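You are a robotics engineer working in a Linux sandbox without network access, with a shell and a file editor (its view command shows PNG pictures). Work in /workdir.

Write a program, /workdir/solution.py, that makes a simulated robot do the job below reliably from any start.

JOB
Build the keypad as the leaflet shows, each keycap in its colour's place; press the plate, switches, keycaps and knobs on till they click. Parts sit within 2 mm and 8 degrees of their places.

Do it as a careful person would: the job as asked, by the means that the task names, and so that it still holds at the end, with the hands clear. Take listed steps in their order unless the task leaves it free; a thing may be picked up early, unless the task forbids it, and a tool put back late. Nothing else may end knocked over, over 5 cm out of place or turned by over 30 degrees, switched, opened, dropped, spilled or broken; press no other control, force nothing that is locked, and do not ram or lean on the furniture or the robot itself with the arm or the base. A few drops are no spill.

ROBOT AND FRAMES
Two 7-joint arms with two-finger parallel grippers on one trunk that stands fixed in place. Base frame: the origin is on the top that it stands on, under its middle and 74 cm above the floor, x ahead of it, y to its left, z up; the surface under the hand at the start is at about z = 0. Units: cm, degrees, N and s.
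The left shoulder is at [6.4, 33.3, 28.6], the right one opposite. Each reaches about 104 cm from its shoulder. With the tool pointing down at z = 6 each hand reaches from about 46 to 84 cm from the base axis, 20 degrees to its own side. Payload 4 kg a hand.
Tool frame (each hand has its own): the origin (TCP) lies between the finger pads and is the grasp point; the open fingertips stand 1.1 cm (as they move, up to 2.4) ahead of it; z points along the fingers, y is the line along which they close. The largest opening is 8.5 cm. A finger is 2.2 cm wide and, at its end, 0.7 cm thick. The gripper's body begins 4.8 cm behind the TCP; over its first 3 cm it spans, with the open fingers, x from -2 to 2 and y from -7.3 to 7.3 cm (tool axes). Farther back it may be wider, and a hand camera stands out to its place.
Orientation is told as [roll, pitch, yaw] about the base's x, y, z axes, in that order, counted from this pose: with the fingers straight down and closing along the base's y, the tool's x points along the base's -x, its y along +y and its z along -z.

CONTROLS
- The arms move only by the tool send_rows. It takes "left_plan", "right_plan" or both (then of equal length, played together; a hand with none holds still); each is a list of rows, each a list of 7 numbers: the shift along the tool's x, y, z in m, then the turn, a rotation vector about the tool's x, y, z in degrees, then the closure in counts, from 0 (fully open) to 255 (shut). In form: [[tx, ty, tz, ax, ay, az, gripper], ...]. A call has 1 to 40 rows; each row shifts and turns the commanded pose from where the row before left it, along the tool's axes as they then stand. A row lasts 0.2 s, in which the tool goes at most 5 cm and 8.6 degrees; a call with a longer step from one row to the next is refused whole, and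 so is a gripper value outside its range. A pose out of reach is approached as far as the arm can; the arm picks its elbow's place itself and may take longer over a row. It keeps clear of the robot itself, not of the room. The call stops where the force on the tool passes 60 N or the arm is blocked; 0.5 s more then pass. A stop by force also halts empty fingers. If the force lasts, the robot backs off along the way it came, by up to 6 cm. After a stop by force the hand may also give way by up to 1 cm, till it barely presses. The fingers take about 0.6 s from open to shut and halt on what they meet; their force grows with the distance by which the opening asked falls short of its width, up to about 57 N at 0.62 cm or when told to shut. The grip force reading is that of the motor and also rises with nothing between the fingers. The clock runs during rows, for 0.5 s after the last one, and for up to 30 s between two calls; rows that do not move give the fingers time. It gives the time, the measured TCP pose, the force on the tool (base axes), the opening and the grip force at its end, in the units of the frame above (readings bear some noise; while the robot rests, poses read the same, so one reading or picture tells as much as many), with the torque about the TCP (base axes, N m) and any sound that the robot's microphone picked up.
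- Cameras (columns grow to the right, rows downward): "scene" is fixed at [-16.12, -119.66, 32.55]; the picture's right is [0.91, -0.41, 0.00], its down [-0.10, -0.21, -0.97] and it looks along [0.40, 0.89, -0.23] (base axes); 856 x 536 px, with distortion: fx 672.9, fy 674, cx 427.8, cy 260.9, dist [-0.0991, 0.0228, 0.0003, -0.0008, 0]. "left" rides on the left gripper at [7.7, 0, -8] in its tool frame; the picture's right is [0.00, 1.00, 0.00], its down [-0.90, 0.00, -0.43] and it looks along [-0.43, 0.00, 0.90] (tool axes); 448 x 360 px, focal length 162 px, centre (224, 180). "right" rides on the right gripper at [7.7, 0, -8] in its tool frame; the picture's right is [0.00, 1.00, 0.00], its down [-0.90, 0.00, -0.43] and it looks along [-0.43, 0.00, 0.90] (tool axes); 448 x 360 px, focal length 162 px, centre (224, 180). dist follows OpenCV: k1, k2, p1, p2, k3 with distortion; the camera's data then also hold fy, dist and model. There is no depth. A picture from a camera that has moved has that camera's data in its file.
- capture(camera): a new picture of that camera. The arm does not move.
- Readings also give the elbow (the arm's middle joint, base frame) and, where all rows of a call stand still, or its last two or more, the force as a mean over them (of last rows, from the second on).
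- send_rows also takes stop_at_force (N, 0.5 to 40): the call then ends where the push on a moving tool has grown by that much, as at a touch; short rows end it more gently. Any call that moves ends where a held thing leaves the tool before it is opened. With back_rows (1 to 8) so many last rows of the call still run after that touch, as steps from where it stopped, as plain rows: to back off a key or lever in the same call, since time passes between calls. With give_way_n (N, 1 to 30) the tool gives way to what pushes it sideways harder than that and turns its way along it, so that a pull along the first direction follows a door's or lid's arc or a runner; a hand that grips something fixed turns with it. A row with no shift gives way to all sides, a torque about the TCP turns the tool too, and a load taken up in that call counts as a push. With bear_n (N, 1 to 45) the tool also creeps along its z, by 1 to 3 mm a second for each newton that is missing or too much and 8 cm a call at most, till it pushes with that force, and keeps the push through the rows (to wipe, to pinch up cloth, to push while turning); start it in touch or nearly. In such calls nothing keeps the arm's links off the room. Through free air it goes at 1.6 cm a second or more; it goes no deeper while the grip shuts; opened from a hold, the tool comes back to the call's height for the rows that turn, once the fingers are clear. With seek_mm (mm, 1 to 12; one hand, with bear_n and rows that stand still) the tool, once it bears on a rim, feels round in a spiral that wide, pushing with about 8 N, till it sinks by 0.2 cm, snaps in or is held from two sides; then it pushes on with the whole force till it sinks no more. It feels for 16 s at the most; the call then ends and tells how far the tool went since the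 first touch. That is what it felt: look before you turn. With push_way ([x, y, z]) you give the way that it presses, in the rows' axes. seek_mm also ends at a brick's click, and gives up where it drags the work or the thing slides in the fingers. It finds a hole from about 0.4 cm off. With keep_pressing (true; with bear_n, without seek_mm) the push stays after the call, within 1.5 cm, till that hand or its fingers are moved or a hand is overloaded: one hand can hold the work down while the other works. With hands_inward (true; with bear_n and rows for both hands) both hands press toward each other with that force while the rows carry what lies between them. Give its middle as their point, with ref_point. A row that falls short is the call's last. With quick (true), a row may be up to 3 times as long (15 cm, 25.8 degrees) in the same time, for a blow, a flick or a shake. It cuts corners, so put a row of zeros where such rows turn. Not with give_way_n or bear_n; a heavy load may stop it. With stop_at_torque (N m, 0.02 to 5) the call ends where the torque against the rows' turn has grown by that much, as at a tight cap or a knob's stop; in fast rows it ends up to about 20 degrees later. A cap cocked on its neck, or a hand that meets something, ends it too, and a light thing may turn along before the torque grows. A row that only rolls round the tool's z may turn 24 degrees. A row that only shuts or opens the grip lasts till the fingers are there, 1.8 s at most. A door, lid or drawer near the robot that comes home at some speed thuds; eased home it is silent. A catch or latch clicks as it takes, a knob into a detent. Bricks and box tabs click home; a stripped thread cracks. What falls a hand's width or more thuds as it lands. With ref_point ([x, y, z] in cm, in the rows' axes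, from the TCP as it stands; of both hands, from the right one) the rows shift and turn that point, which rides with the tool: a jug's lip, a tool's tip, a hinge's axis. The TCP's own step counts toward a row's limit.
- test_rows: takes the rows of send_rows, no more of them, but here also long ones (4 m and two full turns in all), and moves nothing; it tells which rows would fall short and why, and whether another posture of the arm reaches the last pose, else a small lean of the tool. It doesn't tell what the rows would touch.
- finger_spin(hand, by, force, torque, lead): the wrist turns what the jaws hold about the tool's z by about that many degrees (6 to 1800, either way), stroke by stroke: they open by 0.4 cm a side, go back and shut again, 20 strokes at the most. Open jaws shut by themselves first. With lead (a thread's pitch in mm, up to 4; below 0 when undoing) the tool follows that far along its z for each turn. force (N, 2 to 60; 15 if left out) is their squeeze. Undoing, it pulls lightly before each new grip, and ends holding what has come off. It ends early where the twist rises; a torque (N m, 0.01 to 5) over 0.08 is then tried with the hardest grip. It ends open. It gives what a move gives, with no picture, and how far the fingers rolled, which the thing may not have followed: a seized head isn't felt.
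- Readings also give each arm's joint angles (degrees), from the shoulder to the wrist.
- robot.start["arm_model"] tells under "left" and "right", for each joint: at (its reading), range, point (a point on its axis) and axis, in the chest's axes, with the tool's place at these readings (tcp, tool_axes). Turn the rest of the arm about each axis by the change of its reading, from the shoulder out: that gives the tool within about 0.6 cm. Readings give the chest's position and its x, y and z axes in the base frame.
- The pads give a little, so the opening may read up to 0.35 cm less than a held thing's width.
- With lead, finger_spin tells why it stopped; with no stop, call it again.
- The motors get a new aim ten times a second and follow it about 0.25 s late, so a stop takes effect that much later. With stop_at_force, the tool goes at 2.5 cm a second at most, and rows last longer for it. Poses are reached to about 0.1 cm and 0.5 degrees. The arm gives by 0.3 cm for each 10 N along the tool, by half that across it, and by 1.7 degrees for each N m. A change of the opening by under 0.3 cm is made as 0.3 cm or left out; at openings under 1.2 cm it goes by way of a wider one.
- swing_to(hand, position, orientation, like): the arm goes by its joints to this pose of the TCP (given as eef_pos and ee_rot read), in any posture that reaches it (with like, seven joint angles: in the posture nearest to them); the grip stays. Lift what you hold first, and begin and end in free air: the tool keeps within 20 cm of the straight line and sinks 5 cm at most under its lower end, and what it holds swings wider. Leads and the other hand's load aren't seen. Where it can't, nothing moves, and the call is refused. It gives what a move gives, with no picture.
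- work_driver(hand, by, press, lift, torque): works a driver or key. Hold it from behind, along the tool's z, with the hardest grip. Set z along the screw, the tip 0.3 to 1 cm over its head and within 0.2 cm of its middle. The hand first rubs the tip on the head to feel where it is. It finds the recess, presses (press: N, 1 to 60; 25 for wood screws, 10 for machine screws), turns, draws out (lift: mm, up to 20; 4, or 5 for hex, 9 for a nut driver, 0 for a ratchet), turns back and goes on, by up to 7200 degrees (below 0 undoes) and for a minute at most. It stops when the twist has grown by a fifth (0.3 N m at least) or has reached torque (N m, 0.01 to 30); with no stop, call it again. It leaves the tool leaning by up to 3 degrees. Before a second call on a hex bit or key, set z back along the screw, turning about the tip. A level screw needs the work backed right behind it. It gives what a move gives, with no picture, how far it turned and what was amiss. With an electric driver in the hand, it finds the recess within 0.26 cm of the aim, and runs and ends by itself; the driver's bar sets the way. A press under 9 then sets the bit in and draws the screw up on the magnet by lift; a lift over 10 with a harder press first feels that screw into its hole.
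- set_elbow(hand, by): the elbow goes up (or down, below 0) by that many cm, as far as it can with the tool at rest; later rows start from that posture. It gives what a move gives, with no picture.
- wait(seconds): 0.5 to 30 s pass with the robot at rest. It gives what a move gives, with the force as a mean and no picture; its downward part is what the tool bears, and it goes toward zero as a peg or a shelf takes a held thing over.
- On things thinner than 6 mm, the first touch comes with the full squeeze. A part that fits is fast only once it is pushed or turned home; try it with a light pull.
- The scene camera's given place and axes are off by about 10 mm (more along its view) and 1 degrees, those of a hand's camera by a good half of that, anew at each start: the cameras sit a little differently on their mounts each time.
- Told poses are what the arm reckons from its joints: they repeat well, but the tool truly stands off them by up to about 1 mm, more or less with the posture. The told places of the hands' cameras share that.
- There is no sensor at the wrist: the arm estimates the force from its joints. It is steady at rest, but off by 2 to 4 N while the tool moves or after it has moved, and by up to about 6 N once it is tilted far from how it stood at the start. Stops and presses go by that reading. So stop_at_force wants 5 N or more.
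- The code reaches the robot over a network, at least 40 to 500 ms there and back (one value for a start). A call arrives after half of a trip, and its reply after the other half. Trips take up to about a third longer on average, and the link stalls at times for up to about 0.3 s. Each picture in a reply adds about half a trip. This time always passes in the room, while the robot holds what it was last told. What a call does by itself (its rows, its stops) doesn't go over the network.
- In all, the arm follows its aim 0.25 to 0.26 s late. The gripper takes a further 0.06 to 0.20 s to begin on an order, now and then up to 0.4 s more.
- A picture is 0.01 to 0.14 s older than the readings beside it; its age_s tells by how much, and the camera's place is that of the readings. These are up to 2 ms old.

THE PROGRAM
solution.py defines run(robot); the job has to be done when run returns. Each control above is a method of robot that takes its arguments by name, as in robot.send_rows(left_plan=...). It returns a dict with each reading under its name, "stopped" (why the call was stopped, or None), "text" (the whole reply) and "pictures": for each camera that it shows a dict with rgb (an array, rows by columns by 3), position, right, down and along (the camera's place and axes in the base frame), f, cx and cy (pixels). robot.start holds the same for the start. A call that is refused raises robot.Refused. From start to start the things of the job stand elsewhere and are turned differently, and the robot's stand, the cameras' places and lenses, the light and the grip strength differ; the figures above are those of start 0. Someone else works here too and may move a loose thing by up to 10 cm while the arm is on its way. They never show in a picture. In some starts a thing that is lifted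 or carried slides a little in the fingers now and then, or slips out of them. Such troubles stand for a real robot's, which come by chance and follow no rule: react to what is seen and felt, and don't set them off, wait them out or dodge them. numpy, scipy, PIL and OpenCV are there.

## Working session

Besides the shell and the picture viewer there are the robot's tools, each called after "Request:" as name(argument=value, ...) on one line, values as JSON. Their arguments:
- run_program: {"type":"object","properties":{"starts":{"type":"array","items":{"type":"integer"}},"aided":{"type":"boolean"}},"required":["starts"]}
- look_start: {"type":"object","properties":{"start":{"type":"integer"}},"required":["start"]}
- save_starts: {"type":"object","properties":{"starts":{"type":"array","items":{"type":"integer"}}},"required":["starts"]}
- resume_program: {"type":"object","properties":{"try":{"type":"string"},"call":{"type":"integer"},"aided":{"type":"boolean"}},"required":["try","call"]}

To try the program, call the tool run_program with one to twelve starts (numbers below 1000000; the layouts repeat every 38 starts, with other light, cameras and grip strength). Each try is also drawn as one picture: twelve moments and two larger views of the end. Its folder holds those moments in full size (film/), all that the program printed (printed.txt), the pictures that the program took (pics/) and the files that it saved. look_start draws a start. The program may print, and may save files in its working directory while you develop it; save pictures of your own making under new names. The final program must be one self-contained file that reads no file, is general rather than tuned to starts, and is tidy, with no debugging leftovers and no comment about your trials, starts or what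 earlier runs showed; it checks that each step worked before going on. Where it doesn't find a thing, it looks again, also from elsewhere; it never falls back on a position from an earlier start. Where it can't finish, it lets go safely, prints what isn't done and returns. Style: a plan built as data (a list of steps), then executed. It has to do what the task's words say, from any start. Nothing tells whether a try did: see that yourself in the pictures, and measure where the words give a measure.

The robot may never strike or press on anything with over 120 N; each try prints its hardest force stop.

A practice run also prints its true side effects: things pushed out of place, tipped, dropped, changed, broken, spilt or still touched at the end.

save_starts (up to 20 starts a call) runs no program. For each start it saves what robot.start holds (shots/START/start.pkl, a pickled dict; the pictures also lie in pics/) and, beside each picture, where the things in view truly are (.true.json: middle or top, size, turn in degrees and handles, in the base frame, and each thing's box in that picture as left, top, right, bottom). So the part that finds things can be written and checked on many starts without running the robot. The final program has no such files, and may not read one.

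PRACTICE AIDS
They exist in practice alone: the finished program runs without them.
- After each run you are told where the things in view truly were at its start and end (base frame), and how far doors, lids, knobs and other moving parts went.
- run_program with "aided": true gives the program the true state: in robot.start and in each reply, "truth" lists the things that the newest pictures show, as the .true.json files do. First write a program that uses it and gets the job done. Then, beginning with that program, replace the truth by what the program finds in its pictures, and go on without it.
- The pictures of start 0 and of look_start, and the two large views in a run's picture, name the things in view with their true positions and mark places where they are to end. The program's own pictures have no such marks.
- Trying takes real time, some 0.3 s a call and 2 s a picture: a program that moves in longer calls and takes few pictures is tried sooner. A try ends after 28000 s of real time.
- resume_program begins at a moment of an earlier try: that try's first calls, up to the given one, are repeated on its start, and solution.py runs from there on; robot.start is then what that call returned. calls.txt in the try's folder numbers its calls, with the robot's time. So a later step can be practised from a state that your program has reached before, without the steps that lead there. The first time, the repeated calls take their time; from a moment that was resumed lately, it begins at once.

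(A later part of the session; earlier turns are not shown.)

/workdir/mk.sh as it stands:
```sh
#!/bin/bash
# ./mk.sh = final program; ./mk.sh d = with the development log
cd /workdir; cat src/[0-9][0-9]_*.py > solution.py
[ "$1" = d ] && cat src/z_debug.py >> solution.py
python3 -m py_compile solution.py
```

```bash
cd /workdir; wc -l src/*.py; sed -n 1,420p src/70_job.py
```

```text
    26 src/00_head.py
   141 src/10_geom.py
   436 src/20_arm.py
   326 src/30_edges.py
   265 src/40_parts.py
   415 src/50_bench.py
   355 src/60_grasps.py
   584 src/70_job.py
    25 src/x1.py
    15 src/x2.py
    32 src/x3.py
    35 src/x4.py
    12 src/x5.py
    34 src/x6.py
    35 src/x7.py
    14 src/x8.py
    27 src/x9.py
    57 src/x_base.py
    54 src/x_env.py
    26 src/y1.py
    41 src/y_lab.py
   106 src/z_debug.py
    18 src/z_fault.py
    23 src/z_fault1.py
  3102 total


# ---------------------------------------------------------------- looking round

LOOKOUTS = ((25, -43), (25, -25), (25, -62), (30, -5), (20, -45))
# Each hand's views of its half of the kit, as (x, y, distance, the heading of its camera) in the kit's frame
SURVEYS = {
    "right": [(7.3, y, 20, 0) for y in (-32, -17, -2, 13)]
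    + [(6.3, y, 15, yaw) for y, yaw in ((13, 90), (11, 180), (7, 270), (-11, 270), (-13, 180), (-9, 90))]
    + [(-5.7, y, 20, 90) for y in (-2, -17, -32)],
    "left": [(-5.7, y, 20, 180) for y in (41, 27, 13)]
    + [(6.3, y, 15, yaw) for y, yaw in ((10, 180), (10, 270), (13, 340), (14, 90), (13, 20))]
    + [(8.3, y, 20, 0) for y in (27, 41)]}
SLANTS = ((0, 0, 1), (-0.3, 0.35, 1), (0.2, -0.4, 1))       # from where it looks, each time that it looks again


def toward(way, yaw=None):
    """Rates views by how near they come from a direction, and with the camera toward a heading."""
    return lambda ways, stances: 1.5 * degrees_of(ways @ unit(way)) + (
        0 if yaw is None else 0.6 * degrees_of(stances[:, :, 0] @ turn(Z, yaw) @ X))


def afresh(shots, place):
    """Rates views by how well they look down aslant on a place, from another side than shots."""
    used = [unit(shot.camera[:3, 3] - place) for shot in shots]
    return lambda ways, stances: 1.2 * np.maximum(np.abs(degrees_of(ways[:, 2]) - 37) - 8, 0) + sum(
        70 * np.exp(-(degrees_of(ways @ way) / 42) ** 2) for way in used)


def endwise(axis):
    """Rates views by how well they show either end of a thing."""
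    return lambda ways, stances: 2 * np.maximum(degrees_of(np.abs(ways @ axis)), 42)


class Scout:
    """Moves the hands round the bench and finds the parts on it. One hand works while the other is parked."""

    def __init__(self, robot):
        self.sounds = []        # of parts that go home or come off
        self.hands = [Hand(robot, "right", pose((14, -68, 26), facing(0)), self.sounds),
                      Hand(robot, "left", pose((29, 17, 26), facing(90)), self.sounds)]     # the working one first
        self.bench = Bench([hand.chain.shoulder for hand in self.hands])

    def air(self, hand, without=None, parked=False):
        """The room in which a hand travels."""
        other = self.hands[hand is self.hands[0]]
        bench = self.bench
        return Room(bench.ground() + bench.things(without) + bench.blankets(without) + other.body(parked))

    def park(self, hand):
        if hand.miss(hand.park) > 3:
            hand.travel(self.air(hand), hand.park)

    def use(self, hand):
        if hand is not self.hands[0]:
            self.hands.reverse()
        self.park(self.hands[1])

    def look(self, target, distance, cost, hands=None, part=None):
        """A picture of target by the hand that gets the best view, or None."""
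        for hiding in (self.bench.clutter, []):
            blinds = Room(self.bench.blinds(part).things + hiding)
            views = [(rating + 30 * self.hands.index(hand), hand, T) for hand in hands or self.hands
                     for rating, T in itertools.islice(hand.viewpoints(
                         target, distance, cost, self.air(hand, parked=True), blinds), 6)]
            if views:
                break
        for _, hand, T in sorted(views, key=lambda view: view[0]):
            try:
                self.use(hand)
                hand.travel(self.air(hand), T)
                hand.grip(Hand.WIDE)
                return Shot(hand)
            except Refusal:
                continue
            except Bump:
                raise
            except Trouble as trouble:
                print("on the way to a view:", trouble)
                break
        return None

    def survey(self, hand, slant):
        shots = []
        for x, y, distance, yaw in SURVEYS[hand.name]:
            with contextlib.suppress(Bump):
                cost = toward(np.add(slant, 0.015 * x * X), yaw)
                shots.append(self.look(apply(self.bench.kit, (x, y, 1)), distance, cost, [hand]))
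        return [shot for shot in shots if shot]

    def find_kit(self):
        """The rough poses of the long parts."""
        for x, y in LOOKOUTS:
            shot = self.look(np.array([x, y, 0.0]), 36, toward(Z))
            poses = {kind.name: shot and spot_long_part(kind.name, shot, kind.level)
                     for kind in (CASE, CIRCUIT_BOARD, PLATE)}
            if all(T is not None for T in poses.values()):
                return poses
        raise Trouble("the kit isn't to be seen")

    def get_to_know(self):
        """Finds the kit, how the cameras sit, the leaflet and the parts. Gives the keycaps' colours in their order."""
        for hand in self.hands:
            x, y, z = hand.aim[:3, 3]
            hand.line(pose((min(x, 33), y, max(z, 26)), hand.aim[:3, :3]), 3.0)
        poses, doubt, shots = self.find_kit(), spread((1, 1, 0.04), (0.1, 0.1, 2)), []
        for slant in SLANTS:
            sure = True
            for hand in sorted(self.hands, key=lambda hand: hand.name, reverse=True):
                self.bench.lay_out(poses)
                shots += self.survey(hand, slant)
                poses, sightings = calibrate(hand, [shot for shot in shots if shot.hand is hand], poses,
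                                             dict.fromkeys(poses, doubt))
                doubt, sure = spread((0.07, 0.07, 0.04), 0.1), sure and len(sightings) >= 5
            self.bench.lay_out(poses)
            foot = self.bench.map_out(shots)
            colours = foot is not None and read_colours(shots, foot)
            if sure and colours:
                self.bench.take_stock(shots)
                return colours
        raise Trouble("the kit or the leaflet can't be made out")

    def search_round(self, place):
        """Takes stock of what lies round a place."""
        shots = []
        for x, y in ((1, 1), (-1, 1), (-1, -1), (1, -1), (0, 0)):
            shots.append(self.look(np.r_[place[:2] + 3 * np.array([x, y]), 1.5], 19, toward((0.25 * x, 0.25 * y, 1))))
        self.bench.take_stock([shot for shot in shots if shot])

    def search_all(self, slant):
        """Takes stock of the whole bench, with the nooks at the leaflet's ends."""
        shots = [shot for hand in list(self.hands) for shot in self.survey(hand, slant)]
        for side, x in itertools.product((1, -1), (-0.4, 0)):
            nook = apply(self.bench.feet[0], (3, side * (LEAFLET_WIDTH / 2 + 1.5), 1))
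            shots.append(self.look(nook, 16, toward((x, 0.15 * side, 1))))
        self.bench.take_stock([shot for shot in shots if shot])

    def sight_long(self, part, guess, doubt, shot):
        """What a picture tells of a long part that may be hidden in places, or None."""
        hiding = Room([solid for other in self.bench.built() + self.bench.loose
                       if other.kind and other.kind is not part.kind and other.place[2] > guess[2, 3] - 0.1
                       for solid in other.solids(0.05)])
        eye = shot.camera[:3, 3]
        sighting = sight_rims(shot, part.kind.name, guess, doubt, lambda points: hiding.hides(eye, points, 0))
        return sighting if sighting.match > 0.5 else None

    def sight_keypad(self, shot, near=None):
        """The keypad's pose, as the topmost of its long parts shows in a picture."""
        top = self.bench.topmost()
        guess = (self.bench.keypad if near is None else near) @ top.pose
        for doubt in (spread((0.15, 0.15, 0.04), (0.1, 0.2, 0.5)), spread((0.5, 0.5, 0.04), (0.1, 0.2, 1.5))):
            sighting = shot and self.sight_long(top, guess, doubt, shot)
            self.bench.astray = not sighting
            if sighting:
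                T = fuse([sighting], guess, doubt) @ inverse(top.pose)
                self.bench.follow_keypad(T)
                return T
        raise Trouble("the keypad isn't where it should be")

    def find_keypad(self):
        """Looks for the keypad from high above, and then from near."""
        top, shot = self.bench.topmost(), self.look(self.bench.keypad[:3, 3], 34, toward(Z))
        T = shot and spot_long_part(top.kind.name, shot, CASE.level + top.place[2])
        if T is not None and np.linalg.norm((T - self.bench.keypad)[:2, 3]) > 0.7:
            with contextlib.suppress(Trouble):
                return self.sight_keypad(self.look(T[:3, 3], 18, toward(Z)), T @ inverse(top.pose))
        return self.sight_keypad(self.look(apply(self.bench.keypad, 2.5 * Z), 18, toward(Z)))

    def guesses(self, part):
        """Where a long part may lie: where it was, then where views from high above show it."""
        yield part.pose
        for aside in (0, 10, -10):
            shot = self.look(part.place + aside * Y + self.hands[0].chance.normal(0, 2, 3), 34, toward(Z), part=part)
            T = shot and spot_long_part(part.kind.name, shot, 2.0)
            if T is not None:
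                yield T

    def inspect_long(self, part):
        """The pose of a long part, as two new pictures show it."""
        fits = []
        for guess in self.guesses(part):
            shots = [self.look(apply(guess, (0, y, 0.5)), 16, toward(Z), part=part) for y in (4, -4)]
            fits.append(locate(part.kind.name, [shot for shot in shots if shot], guess))
            if fits[-1][0] > 0.75:
                break
        match, T = max(fits, key=lambda fit: fit[0])
        if match < 0.5:
            raise Trouble(f"the {part.kind.name} isn't to be seen")
        return T

    def inspect_small(self, part):
        """The small part at a place, as new pictures from near show it, or None."""
        room, shots, found = self.bench.blinds(part), [], None
        for _ in range(3):
            shot = self.look(part.place, 12, afresh(shots, part.place), self.hands[:1] if shots else None, part)
            for earlier in shots if shot else ():
                colours = {part.colour, main_hue([earlier, shot], part.place)} - {None}
                options = [(SWITCH, None), (KNOB, None)] + [(KEYCAP, colour) for colour in sorted(colours)]
                found = found or recognise(options, part.place, [earlier, shot], room, 6, part)
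            shots += [shot] if shot else []
            if found:
                break
        if found and found.kind is KNOB:
            if not socket_end(found.pose, shots):
                shots += filter(None, [self.look(found.place, 12, endwise(found.pose[:3, 2]), part=part)])
            if socket_end(found.pose, shots) < 0:
                found.pose = found.pose @ pose(R=turn(X, 180))
        return found

    def inspect(self, part):
        """Looks closely at a loose part and corrects what is known of it. Tells whether it is there."""
        if part.long:
            part.pose = self.inspect_long(part)
            return True
        found = self.inspect_small(part)
        if found:
            part.kind, part.colour, part.pose = found.kind, found.colour, self.bench.settled(found.kind, found.pose)
            return True
        self.bench.loose.remove(part)
        if part.kind:
            self.search_round(part.place)
        return False


# ---------------------------------------------------------------- the job

@dataclass
class Step:
    """One part, and its place along the keypad."""
    kind: object
    along: float = 0.0
    colour: str = None

    @property
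    def home(self):
        return pose((0, self.along, HOLDS[self.kind].home))

    def __str__(self):
        return " ".join(filter(None, (self.colour, self.kind.name, f"at {self.along:+.1f}" * bool(self.along))))


def leaflet_steps(colours):
    """The plan: the parts in the leaflet's order, with the keycaps' colours from left to right."""
    return ([Step(CIRCUIT_BOARD), Step(PLATE)] + [Step(SWITCH, y) for y in KEYS]
            + [Step(KEYCAP, y, colour) for y, colour in zip(KEYS, colours)] + [Step(KNOB, y) for y in SHAFTS])


class Builder(Scout):
    """Fits the parts."""

    ATTEMPTS = 12       # of moves for one part

    def __init__(self, robot):
        super().__init__(robot)
        self.steps = leaflet_steps([None] * len(KEYS))      # what is still to do
        self.held = None        # the part in the working hand, and the move that took it
        self.chosen = None      # the part that it works on
        self.slants = []        # the searches of the whole bench that are left for this step
        self.ruled_out = []     # what was looked at for this step, and is something else

    @property
    def clicked(self):
        """Whether the chosen part has been heard to go home."""
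        return self.sounds[-1:] in (["snap"], ["click"])

    def above(self, hand, T):
        return hover(T, hand.opening, Room(self.bench.blankets(self.held and self.held[0])), hand.load)

    def surplus(self, part):
        """Whether more such parts are known than are needed, so that one of them must be something else."""
        return sum(alike(part, other) for other in self.bench.loose) > sum(alike(part, step) for step in self.steps)

    def suitable(self, step):
        """Yields the parts for a step, each just looked at. Where it knows none, it searches for them."""
        home, seen = (self.bench.keypad @ step.home)[:3, 3], []
        while len(seen) < 30:
            parts = [part for part in self.bench.loose if part not in seen + self.ruled_out
                     and (alike(part, step) or not step.kind.long and self.surplus(part))]
            if parts:
                part = min(parts, key=lambda part: (
                    not alike(part, step), part.colour != step.colour, part.kind is None,
                    np.linalg.norm(part.place - home) > 2.5, len(part.failures) > 1, part.tilt > 40, -part.place[1]))
                seen.append(part)
                if self.inspect(part) and alike(part, step):
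                    yield part
                else:
                    self.ruled_out.append(part)
            elif self.slants and not any(alike(part, step) for part in self.bench.loose):
                self.search_all(self.slants.pop(0))
                self.ruled_out, seen = [], []
            else:
                break

    def sits(self, part, step):
        """Whether a part lies in its seat, so low that only a press is missing."""
        home = self.bench.keypad @ step.home
        if part.long:
            ends = apply(inverse(home) @ part.pose, [10 * Y, -10 * Y])
            return np.abs(np.abs(ends[:, :2]) - 10 * Y[:2]).max() < 0.3 and ends[:, 2].max() < 0.45
        hold, top = HOLDS[part.kind], pose(Z * part.kind.high * (part.kind is KNOB))      # its side is a mirror
        off = difference(part.kind.symmetric(part.pose, home) @ top, home @ top)
        return (np.linalg.norm(off[:2]) < 0.3 and -0.5 < off[2] < hold.caught + 0.15
                and np.degrees(np.linalg.norm(off[3:])) < hold.crooked)

    def measure(self, part, guess, doubt, shot, shifts=(0,), least=2.2):
        """The pose of a part near a guess, in one picture. It may also stand higher by one of the shifts."""
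        if part.long:
            sightings = [self.sight_long(part, shifted(guess, shift * Z), doubt, shot) for shift in shifts]
            if any(sightings):
                return fuse([max(filter(None, sightings), key=lambda s: s.match)], guess, doubt)
        else:
            room = self.bench.blinds(part)
            fits = [refine(part.kind, part.colour, [shot], guess, doubt, room, shifted(guess, shift * Z))
                    for shift in shifts]
            fit = max(fits, key=lambda fit: fit.score + 0.3 * (fit is fits[0]))
            if fit.score > least:
                return fit.pose
        raise Trouble(f"the {part.kind.name} isn't where it should be")

    def confirm(self, part, shot):
        """Refines the pose of a part from right over it, unless what stands beside it hides it from there."""
        doubt = spread((0.12, 0.12, 0.03), (0.3, 0.3, 0.5) if part.long else (1, 1, 2.5))
        try:
            seen = self.measure(part, part.pose, doubt, shot)
        except Trouble:
            if Room(self.bench.clutter).hides(shot.camera[:3, 3], apply(part.pose, part.kind.points), 0).any():
                return
            raise
        if apart(seen, part.pose)[0] > 0.35:
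            raise Trouble(f"the {part.kind.name} has moved")
        part.pose = seen

    def take(self, part, move):
        hand, name = move.hand, part.kind.name
        self.use(hand)
        part.pose, part.presses = move.start, 0
        T = part.pose @ move.grip
        part.failures.append(T)
        hand.grip(move.opening)
        hand.travel(self.air(hand), self.above(hand, T), T)
        self.confirm(part, Shot(hand))
        T = part.pose @ move.grip
        hand.reach(self.above(hand, T), 0.1)
        if hand.feel(T, 8, 0.3):
            if hand.miss(T) > 0.25:
                raise Trouble(f"the fingers meet something by the {name}")
        elif hand.miss(T) > 0.1:
            hand.reach(T, 0.1)
        grip = inverse(part.pose) @ hand.pose
        if not hand.pinch(move.width, move.hold.width):
            raise Trouble(f"the fingers miss the {name}")
        grip[:3, 3] -= grip[:3, 1] * (grip[:3, 1] @ (grip[:3, 3] - move.grip[:3, 3]))      # they have centred it
        self.held, move.grip = (part, move), grip
        hand.load = apply(inverse(grip), part.kind.points)
        hand.line(self.above(hand, shifted(hand.aim, 0.3 * Z)), 1.0)

    def let_go(self, hand):
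        """Opens the fingers and lifts them clear."""
        hand.grip(hand.opening + 0.85)
        self.held, hand.load = None, NOTHING
        hand.line(self.above(hand, hand.aim), 1.0)

    def lay_down(self, part, move, goal):
        hand, T = move.hand, goal @ move.grip
        hand.travel(self.air(hand, part), self.above(hand, T), T)
        hand.feel(T, 6, 0.3)
        self.let_go(hand)

    def aim_at_seat(self, part, move, seat):
        """Holds a part beside the keypad and measures both in one picture. Gives the part's pose at home."""
        hand, T = move.hand, self.bench.keypad @ seat @ move.grip
        over, aside = self.above(hand, T), self.bench.keypad[:3, 0] * (6.0 if part.long else 4.5)
        try:
            hand.travel(self.air(hand, part), hand.chain.within(shifted(over, aside)), over, T)
        except Refusal:
            hand.travel(self.air(hand, part), hand.chain.within(shifted(over, -aside)), over, T)
        shot, axes, guess = Shot(hand), np.kron(np.eye(2), hand.pose[:3, :3]), hand.pose @ inverse(move.grip)
        play = (spread((0.2, 0.05, 0.1), (2, 3, 0.3)) if part.long else
                spread((0.05, 0.03, 0.05), (3 if part.kind is SWITCH else 1.5, 3, 1)))
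        doubt = axes @ play @ axes.T + spread((0, 0, 0.13), 0)        # a part that slides, slides down
        part.pose = self.measure(part, guess, doubt, shot, (0, -0.3, 0.25), 1.2)
        if part.kind is KNOB:
            part.pose = KNOB.symmetric(part.pose, guess)
        move.grip = inverse(part.pose) @ hand.pose
        hand.load = apply(inverse(move.grip), part.kind.points)
        return self.sight_keypad(shot) @ seat

    def insert(self, part, move):
        """Sets a held part into its seat. Where it misses, it feels for the seat, or aims anew."""
        hand, hold, seat = move.hand, move.hold, inverse(self.bench.keypad) @ move.goal

        def caught():
            return (hand.pose @ inverse(move.grip))[2, 3] - home[2, 3] <= hold.caught or self.clicked

        for feeling in hold.tries:
            home = self.aim_at_seat(part, move, seat)
            T = home @ move.grip
            hand.line(self.above(hand, T))
            hand.reach(shifted(T, Z * (hold.caught + 0.65)), 0.06)
            hand.feel(shifted(T, -0.05 * Z), 6, 0.12)
            if feeling and not caught():
                hand.bear(10, seek_mm=3)
                hand.ease()
            if caught():
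                part.pose = shifted(home, Z * 0.2 * (part.kind in (SWITCH, PLATE)))
                return
            hand.line(self.above(hand, hand.aim), 1.0)
        raise Trouble(f"the {part.kind.name} doesn't go in")

    def press(self, hand, sideways, slide):
        """Presses down, harder each time, until a part clicks.

        It gives up once the arm's give has turned so much of the force sideways, or the fingers have slid so far.
        """
        before, heights = hand.force, []
        for force in (10, 16, 21, 26, 32, 38, 45):
            if self.clicked or hand.bear(force):
                break
            heights.append(hand.pose[2, 3])
            if np.linalg.norm((hand.force - before)[:2]) > sideways or heights[0] - heights[-1] > slide:
```

```bash
cd /workdir; sed -n 420,590p src/70_job.py; ./lgs 039_start80 'blue keycap' 60 200
```

```text
            if np.linalg.norm((hand.force - before)[:2]) > sideways or heights[0] - heights[-1] > slide:
                break
        hand.ease()

    def press_with_fingertips(self, part, step):
        """The nearer arm is the stiffer one and does the hard pressing; a switch is light enough for either."""
        home = self.bench.keypad @ step.home
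        planner = Planner(self.bench, self.hands, part, home)
        top = apply(home, Z * (part.kind.points[:, 2].max() + max(part.place[2] - home[2, 3], 0.1)))
        overlap = 0.25 if part.kind is SWITCH else (0.0, -0.12, 0.12)[part.presses % 3]
        near, far = sorted(self.hands, key=lambda hand: np.linalg.norm(top - hand.chain.shoulder))
        for hand in list(self.hands) if part.kind is SWITCH else (near, far):
            T = planner.fingertip_pose(hand, top, overlap)
            if T is not None:
                self.use(hand)
                hand.grip(0)
                hand.travel(self.air(hand), self.above(hand, T), T)
                hand.reach(shifted(T, 0.7 * Z), 0.08)
                hand.feel(shifted(T, -0.4 * Z), 6, 0.15)
                self.press(hand, 20 if hand is near else 7, 0.35)
                hand.line(self.above(hand, hand.aim), 1.0)
                if self.clicked or hand is near:
                    break

    def mount(self, part, move, step):
        """Takes a part to its seat and lets it go, a keycap or knob after as hard a press as the grip bears."""
        hand = move.hand
        self.insert(part, move)
        if part.kind in (KEYCAP, KNOB) and not self.clicked:
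            hand.grip(move.width - 0.6)
            self.press(hand, 6, 0.17)
        self.let_go(hand)
        if self.clicked:
            return
        hand.grip(max(hand.opening, 4.0))
        shot = Shot(hand)
        if part.long:
            part.pose = self.measure(part, part.pose, spread((0.1, 0.1, 0.25), (2, 2, 0.5)), shot)
        else:
            self.sight_keypad(shot)
            part.pose = self.measure(part, part.pose, spread(0.1, 5), shot)
        if not self.sits(part, step):
            raise Trouble(f"the {part.kind.name} doesn't sit right")

    def dislodge(self, planner):
        """Pushes a small part that no good grasp gets at out into the open. Tells whether there was a way to."""
        part, shove = planner.part, None if planner.part.long else planner.shove()
        if shove:
            hand, T, shift = shove
            part.failures.clear()
            self.use(hand)
            hand.grip(0)
            hand.travel(self.air(hand), self.above(hand, T), T)
            if not hand.feel(T, 6, 0.3) or hand.miss(T) < 0.25:
                hand.feel(shifted(T, shift), 7, 0.3)
                part.pose = shifted(part.pose, (hand.pose - T)[:3, 3] * (0.95, 0.95, 0))
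            hand.line(self.above(hand, hand.aim), 1.0)
        return bool(shove)

    def put_back(self, part, move):
        """Lays a held part where it lay; failing that, it sets it down where the hand is."""
        hand = move.hand
        try:
            hand.line(self.above(hand, shifted(hand.aim, 0.3 * Z)), 1.0)
            self.lay_down(part, move, move.start)
            part.pose = move.start
        except Trouble:
            if self.held and hand.holds:
                hand.feel(shifted(hand.aim, -Z * apply(hand.aim, hand.load)[:, 2].min()), 6, 0.3)

    def recover(self):
        """Gets the working hand clear and empty."""
        hand = self.hands[0]
        hand.ease()
        if self.held and not self.clicked:
            part, move = self.held
            hand.send([hand.aim])
            if hand.holds:
                self.put_back(part, move)
            if self.held:
                lost = (hand.pose @ inverse(move.grip))[:2, 3]
                arrived = np.linalg.norm(lost - move.goal[:2, 3]) < 1
                part.pose = move.goal if arrived else pose(np.r_[lost, move.start[2, 3]], move.start[:3, :3])
        tips = apply(hand.pose, finger_points(round(hand.opening, 1)))
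        if self.held or Room(self.bench.blankets()).gap(tips) < 0.3:
            self.let_go(hand)

    def advance(self, step):
        """Makes one move toward a step. Tells whether the chosen part is then fitted."""
        blocked = []
        if self.bench.astray:
            self.find_keypad()
        for part in self.suitable(step):
            self.chosen = part
            if part.presses > 2 or not self.sits(part, step):
                planner = Planner(self.bench, self.hands, part, self.bench.keypad @ step.home)
                move = planner.first_move(part.pose)
                if move is None:
                    blocked.append(planner)
                    part.failures.clear()
                    continue
                awkward = part.failures or Room(self.bench.stand()).gap(part.place, 3.0) < 3.0
                if move.hold is ANYHOW and awkward and self.dislodge(planner):
                    return False
                self.take(part, move)
                if move.rest is not None:
                    self.lay_down(part, move, move.goal)
                    part.pose = move.rest
                    part.failures.clear()
                    return False
                self.mount(part, move, step)
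            if part.kind is not CIRCUIT_BOARD and not self.clicked:
                self.press_with_fingertips(part, step)
                if not self.clicked:
                    part.presses += 1
                    raise Trouble(f"the {part.kind.name} doesn't click")
            return True
        if any(self.dislodge(planner) for planner in blocked):
            return False
        raise Trouble(f"no hand gets at the {step.kind.name}" if blocked else f"the {step.kind.name} isn't to be found")

    def fit(self, step):
        """Does a step, or raises Trouble."""
        self.chosen, self.slants, self.ruled_out = None, list(SLANTS), []
        self.sounds.clear()
        for _ in range(self.ATTEMPTS):
            try:
                done = self.advance(step)
            except Trouble as trouble:
                print(f"{step}: {trouble}")
                self.bench.astray |= isinstance(trouble, Bump)
                with contextlib.suppress(Trouble):
                    self.recover()
                done = self.clicked
            if done and self.chosen:
                self.bench.loose.remove(self.chosen)
                self.bench.fitted.append(Part(step.kind, step.colour, step.home))
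                return
        raise Trouble(f"the {step} can't be fitted")

    def execute(self, steps):
        self.steps = list(steps)
        while self.steps:
            self.fit(self.steps[0])
            del self.steps[0]

    def withdraw(self):
        """Lets go and takes both hands clear of the work."""
        with contextlib.suppress(Trouble):
            self.recover()
        for hand in self.hands:
            with contextlib.suppress(Trouble):
                self.park(hand)


def run(robot):
    builder = Builder(robot)
    try:
        plan = leaflet_steps(builder.get_to_know())
        builder.execute(plan)
    except Trouble as trouble:
        print(trouble)
    finally:
        builder.withdraw()
        print("not done: " + ", ".join(map(str, builder.steps)) if builder.steps else "the keypad is built")
 644 1412.1 fit =========== blue keycap at -1.1
 653 1426.8 inspect = True right [26.39 -50.9 1.55] t0 y62 err [-0.01 -0.1 -0.06] t0 y152.0 (5s)
 662 1467.9 search_round search [26.84 -49.35 2.33]
 672 1486.4 take_stock = purple[26 -34 1] kn[20 -57 2] orange[24 -67 1] blue[26 -51 0] kn[35 -14 2] ?[11 -29 0] kn[21 -80 145] ?[29 -78 0] ?[22 -77 0] (10s)
 672 1486.4 inspect = False right [26.84 -49.35 2.33] t53 y-9 err [0.44 1.46 0.73] t0 y152.0 (23s)
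 672 1486.4 detour = 4 
 679 1508.0 inspect = True right [34.87 -14.17 1.85] t0 y9 err [-0.03 -0.07 -0.06] t0 y-170.0 
 679 1508.0 detour = 3 
 688 1537.3 inspect = True right [20.09 -56.76 1.85] t0 y-2 err [-0.01 -0.06 -0.06] t0 y171.0 
 698 1559.6 inspect = True right [20.51 -80.61 0.58] t99 y-92 err [0.4 -23.91 -1.32] t0 y171.0 (7s)
 698 1559.6 detour = 4 
 708 1594.1 inspect = False right [11.44 -29.15 3.25] t0 y0 (10s)
 708 1594.1 detour = 4 
 719 1624.6 inspect = False right [22.15 -77.16 3.25] t0 y0 (10s)
 727 1644.2 inspect = False right [29.15 -78.41 2.15] t0 y0 (10s)
 727 1644.2 dislodge 
 727 1644.2 dislodge = False [26.39 -50.9 1.55] (20s)
 727 1644.2 TROUBLE in advance no hand gets at the keycap 
 727 1644.2 recover 
 731 1674.8 inspect = True right [26.38 -50.91 1.55] t0 y152 err [-0.02 -0.11 -0.06] t0 y152.0 (5s)
 731 1674.8 take right open 2.9 [26.94 -51.2 3.81] y152 l25 s0 -> [21.66 -44.82 6.34] y90 l25 s0 SEAT
 736 1694.2 measure = [26.39 -50.91 1.55] t0 y152 err [-0.01 -0.11 -0.06] t0 y152.0 | moved [0.01 0. 0. -0.31 -0.1 -0.55] | gains [4.3 2.8] 
 738 1698.7 feel = False off [-0.03 0.04 -0.06] F [3. -0.1 -1.7] w 2.83 
 740 1701.3 take = opening 1.79 
 740 1701.3 route = carry top 12 max 12 
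 741 1702.8 ! REFUSED swing_to it found no way there; nothing moved
 745 1721.2 measure = [26.17 -44.19 6.09] t2 y89 err [-0.03 -0.09 -0.02] t0 y90.0 | moved [-0. 0.01 -0.02 1.96 -0.33 -0.44] | gains [2.3 2.2] 
 745 1721.2 sight_keypad = [21.66 -43.17 1.03] y-0.31 match 1.00 
 748 1727.1 feel = True off [-0. 0.03 0.14] F [1. 0.1 2.8] w 1.79 
 750 1729.9 bear = 10 {} tip [21.65 -43.77 4.17] F [1.5 0.2 7.9] w 1.79 
 751 1731.7 bear = 16 {} tip [21.64 -43.78 4.14] F [1.6 0.5 16.7] w 1.79 
 752 1733.5 bear = 21 {} tip [21.64 -43.81 4.12] F [1.5 0.6 20.2] w 1.79 
 753 1735.4 ! send_rows heard: snap
 753 1735.4 bear = 26 {} tip [21.64 -43.8 3.98] F [0.4 0. 27.4] w 1.79 
 754 1737.2 bear = 9.133333333333333 {} tip [21.65 -43.8 3.99] F [0.4 -0.2 9.4] w 1.79 
 755 1739.0 bear = 3.1333333333333333 {} tip [21.65 -43.8 3.99] F [0.3 -0.3 3.3] w 1.79 
 757 1741.5 fit =========== purple keycap at -3.2
 764 1753.9 inspect = True right [26.32 -34.08 1.55] t0 y165 err [0.02 -0.08 -0.06] t0 y75.0 (5s)
 764 1753.9 take right open 2.9 [26.64 -34.17 3.79] y165 l20 s0 -> [21.65 -46.65 6.32] y90 l20 s0 SEAT
 769 1770.0 measure = [26.34 -34.09 1.55] t1 y166 err [0.04 -0.09 -0.06] t0 y75.0 | moved [0.02 -0.01 0. -0.34 -0.63 0.84] | gains [4.1 2.8] 
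 771 1774.5 feel = False off [-0.07 -0.04 0.06] F [1.2 0.6 0.5] w 2.89 
 773 1778.0 take = opening 1.79 
 775 1781.1 measure = [26.11 -46.36 5.97] t1 y90 err [0.01 -0.06 -0.04] t0 y0.0 | moved [-0. 0.03 -0.07 1.26 -0.15 -0.13] | gains [2.3 2.3] 
 775 1781.1 sight_keypad = [21.64 -43.14 1.04] y-0.15 match 1.00 
 778 1786.9 feel = True off [0.03 0.02 0.2 ] F [1.2 -1.3 2. ] w 1.79 
 780 1790.2 bear = 10 {} tip [21.67 -45.77 4.3 ] F [1.7 0. 9.6] w 1.79 
```

```bash
cd /workdir; ./lgs 039_start103 'blue keycap' 60 200
```

```text
 486 987.3 fit =========== blue keycap at -1.1
 493 995.8 inspect = True right [25.61 -65.91 1.55] t0 y27 err [0.01 -0.01 -0.06] t0 y27.0 (4s)
 493 995.8 take right open 2.9 [25.31 -66.07 3.79] y27 l20 s0 -> [21.72 -44.38 6.32] y90 l20 s0 SEAT
 498 1007.2 measure = [25.62 -65.94 1.55] t1 y27 err [0.02 -0.04 -0.06] t0 y27.0 | moved [0.02 -0.03 -0. 0.63 -0.27 0.1 ] | gains [4.7 2.9] 
 500 1011.0 feel = False off [0.04 -0.04 -0.01] F [-1.6 1.7 1. ] w 2.84 
 502 1013.5 take = opening 1.80 
 502 1013.5 route = carry top 8 max 8 
 505 1016.6 measure = [26.24 -44. 6.03] t1 y90 err [0.04 -0. -0.08] t0 y90.0 | moved [0. 0.01 -0.02 0.57 0.3 0.27] | gains [2.4 2.3] 
 505 1016.6 sight_keypad = [21.71 -43.01 1.04] y-0.07 match 1.00 
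 508 1022.5 feel = True off [-0.02 -0. 0.47] F [-2.2 1. 1.4] w 1.76 
 509 1027.6 ! send_rows stopped in row 6 (right hand): it sank and bears again, or is held from two sides; the commanded pose is now t the right tool went since the first touch: [0.16, 0.13, 0.0]
 509 1027.6 bear = 10 {'seek_mm': 3} tip [21.8 -43.45 4.47] F [-2.6 2.3 0.8] w 1.76 
 510 1028.8 TROUBLE in insert the keycap doesn't go in 
 510 1028.8 recover 
 512 1030.8 lay_down [25.61 -65.91 1.55]
 514 1036.2 feel = True off [0.01 0.05 0.3 ] F [-0.8 3.5 1.7] w 1.76 
 523 1046.8 inspect = True right [25.61 -65.87 1.55] t0 y27 err [0.01 0.03 -0.06] t0 y27.0 (5s)
 523 1046.8 take right open 2.9 [25.9 -65.72 3.79] y-153 l20 s0 -> [21.7 -44.39 6.32] y90 l20 s0 SEAT
 528 1068.4 measure = [25.6 -65.87 1.55] t1 y-152 err [-0. 0.03 -0.06] t0 y27.0 | moved [-0.01 -0. -0. 0.57 -0.91 0.71] | gains [4.5 2.6] 
 530 1072.1 feel = False off [0.06 -0.02 0.01] F [1.1 1.6 -0.7] w 2.84 
 532 1074.5 take = opening 1.80 
 532 1074.5 route = carry top 12 max 12 
 533 1075.9 ! REFUSED swing_to it found no way there; nothing moved
 537 1092.8 measure = [26.19 -44.09 6.05] t2 y90 err [-0.01 0.01 -0.06] t2 y-90.0 | moved [0. 0. -0. 2.07 0.19 0.18] | gains [2.1 2.3] 
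 537 1092.8 sight_keypad = [21.78 -42.95 1.03] y-0.06 match 1.00 
 540 1098.5 feel = True off [0.02 0.03 0.17] F [-2.5 0.6 2.8] w 1.80 
 542 1101.6 bear = 10 {} tip [21.82 -43.53 4.13] F [-1.8 1.3 10.9] w 1.80 
 543 1103.4 bear = 16 {} tip [21.81 -43.55 4.12] F [-2. 1.5 17.3] w 1.80 
 544 1105.2 bear = 21 {} tip [21.81 -43.58 4.02] F [-1.9 1.8 22.1] w 1.80 
 545 1107.0 ! send_rows heard: snap
 545 1107.0 bear = 26 {} tip [21.77 -43.57 3.79] F [-0.7 0.9 27.2] w 1.80 
 546 1108.8 bear = 9.066666666666666 {} tip [21.77 -43.56 3.8 ] F [-0.5 0.6 8.8] w 1.80 
 547 1110.6 bear = 2.9333333333333336 {} tip [21.77 -43.56 3.8 ] F [-0.4 0.4 2.4] w 1.80 
 549 1113.2 fit =========== purple keycap at -3.2
 557 1126.5 inspect = True right [27.32 -56.6 1.55] t0 y26 err [0.02 -0. -0.06] t0 y116.0 (5s)
 557 1126.5 take right open 2.9 [27.02 -56.75 3.79] y26 l20 s0 -> [21.78 -46.43 6.32] y90 l20 s0 SEAT
 562 1141.2 measure = [27.3 -56.63 1.55] t0 y26 err [0. -0.03 -0.06] t0 y116.0 | moved [-0.02 -0.02 0. 0.31 -0.02 0.28] | gains [4.1 3. ] 
 564 1145.1 feel = False off [-0.04 -0.06 -0.01] F [-1.5 2. 1.5] w 2.88 
 566 1147.8 take = opening 1.80 
 568 1150.4 measure = [26.26 -46.13 6.07] t2 y90 err [0.06 -0.03 -0.04] t0 y-180.0 | moved [0. 0. -0.01 2.22 -0.2 -0.34] | gains [1.9 2.6] 
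 568 1150.4 sight_keypad = [21.77 -42.97 1.02] y-0.04 match 1.00 
 571 1156.0 feel = False off [0.01 0.01 0.16] F [-1.5 1.8 5.7] w 1.80 
 573 1159.2 bear = 10 {} tip [21.78 -45.69 4.11] F [-1.9 1.4 9.7] w 1.80 
 574 1161.0 ! send_rows heard: snap
 574 1161.0 bear = 16 {} tip [21.76 -45.67 3.98] F [-1.4 2. 15.6] w 1.80 
 575 1162.8 bear = 5.2 {} tip [21.76 -45.67 3.99] F [-1.3 1.6 6.3] w 1.80 
 576 1164.5 bear = 2.1 {} tip [21.76 -45.67 4. ] F [-1.1 1.4 0.5] w 1.80 
 578 1167.3 fit =========== orange keycap at -5.2
```

```bash
cd /workdir; ./mk.sh; ./py unused.py; awk 'length>120' solution.py | wc -l; wc -l solution.py; grep -n "truth\|open(\|pickle\|import " solution.py; cp solution.py tmp/final_040.py
```

```text
unused local afresh stances
unused local endwise stances
unused local __init__ sums
unused local __init__ sums
unused def __str__
undefined set()
0
2548 solution.py
5:import contextlib
6:import functools
7:import itertools
8:import re
9:from dataclasses import dataclass, field
11:import cv2
12:import numpy as np
13:from scipy import ndimage
14:from scipy.spatial.transform import Rotation
```

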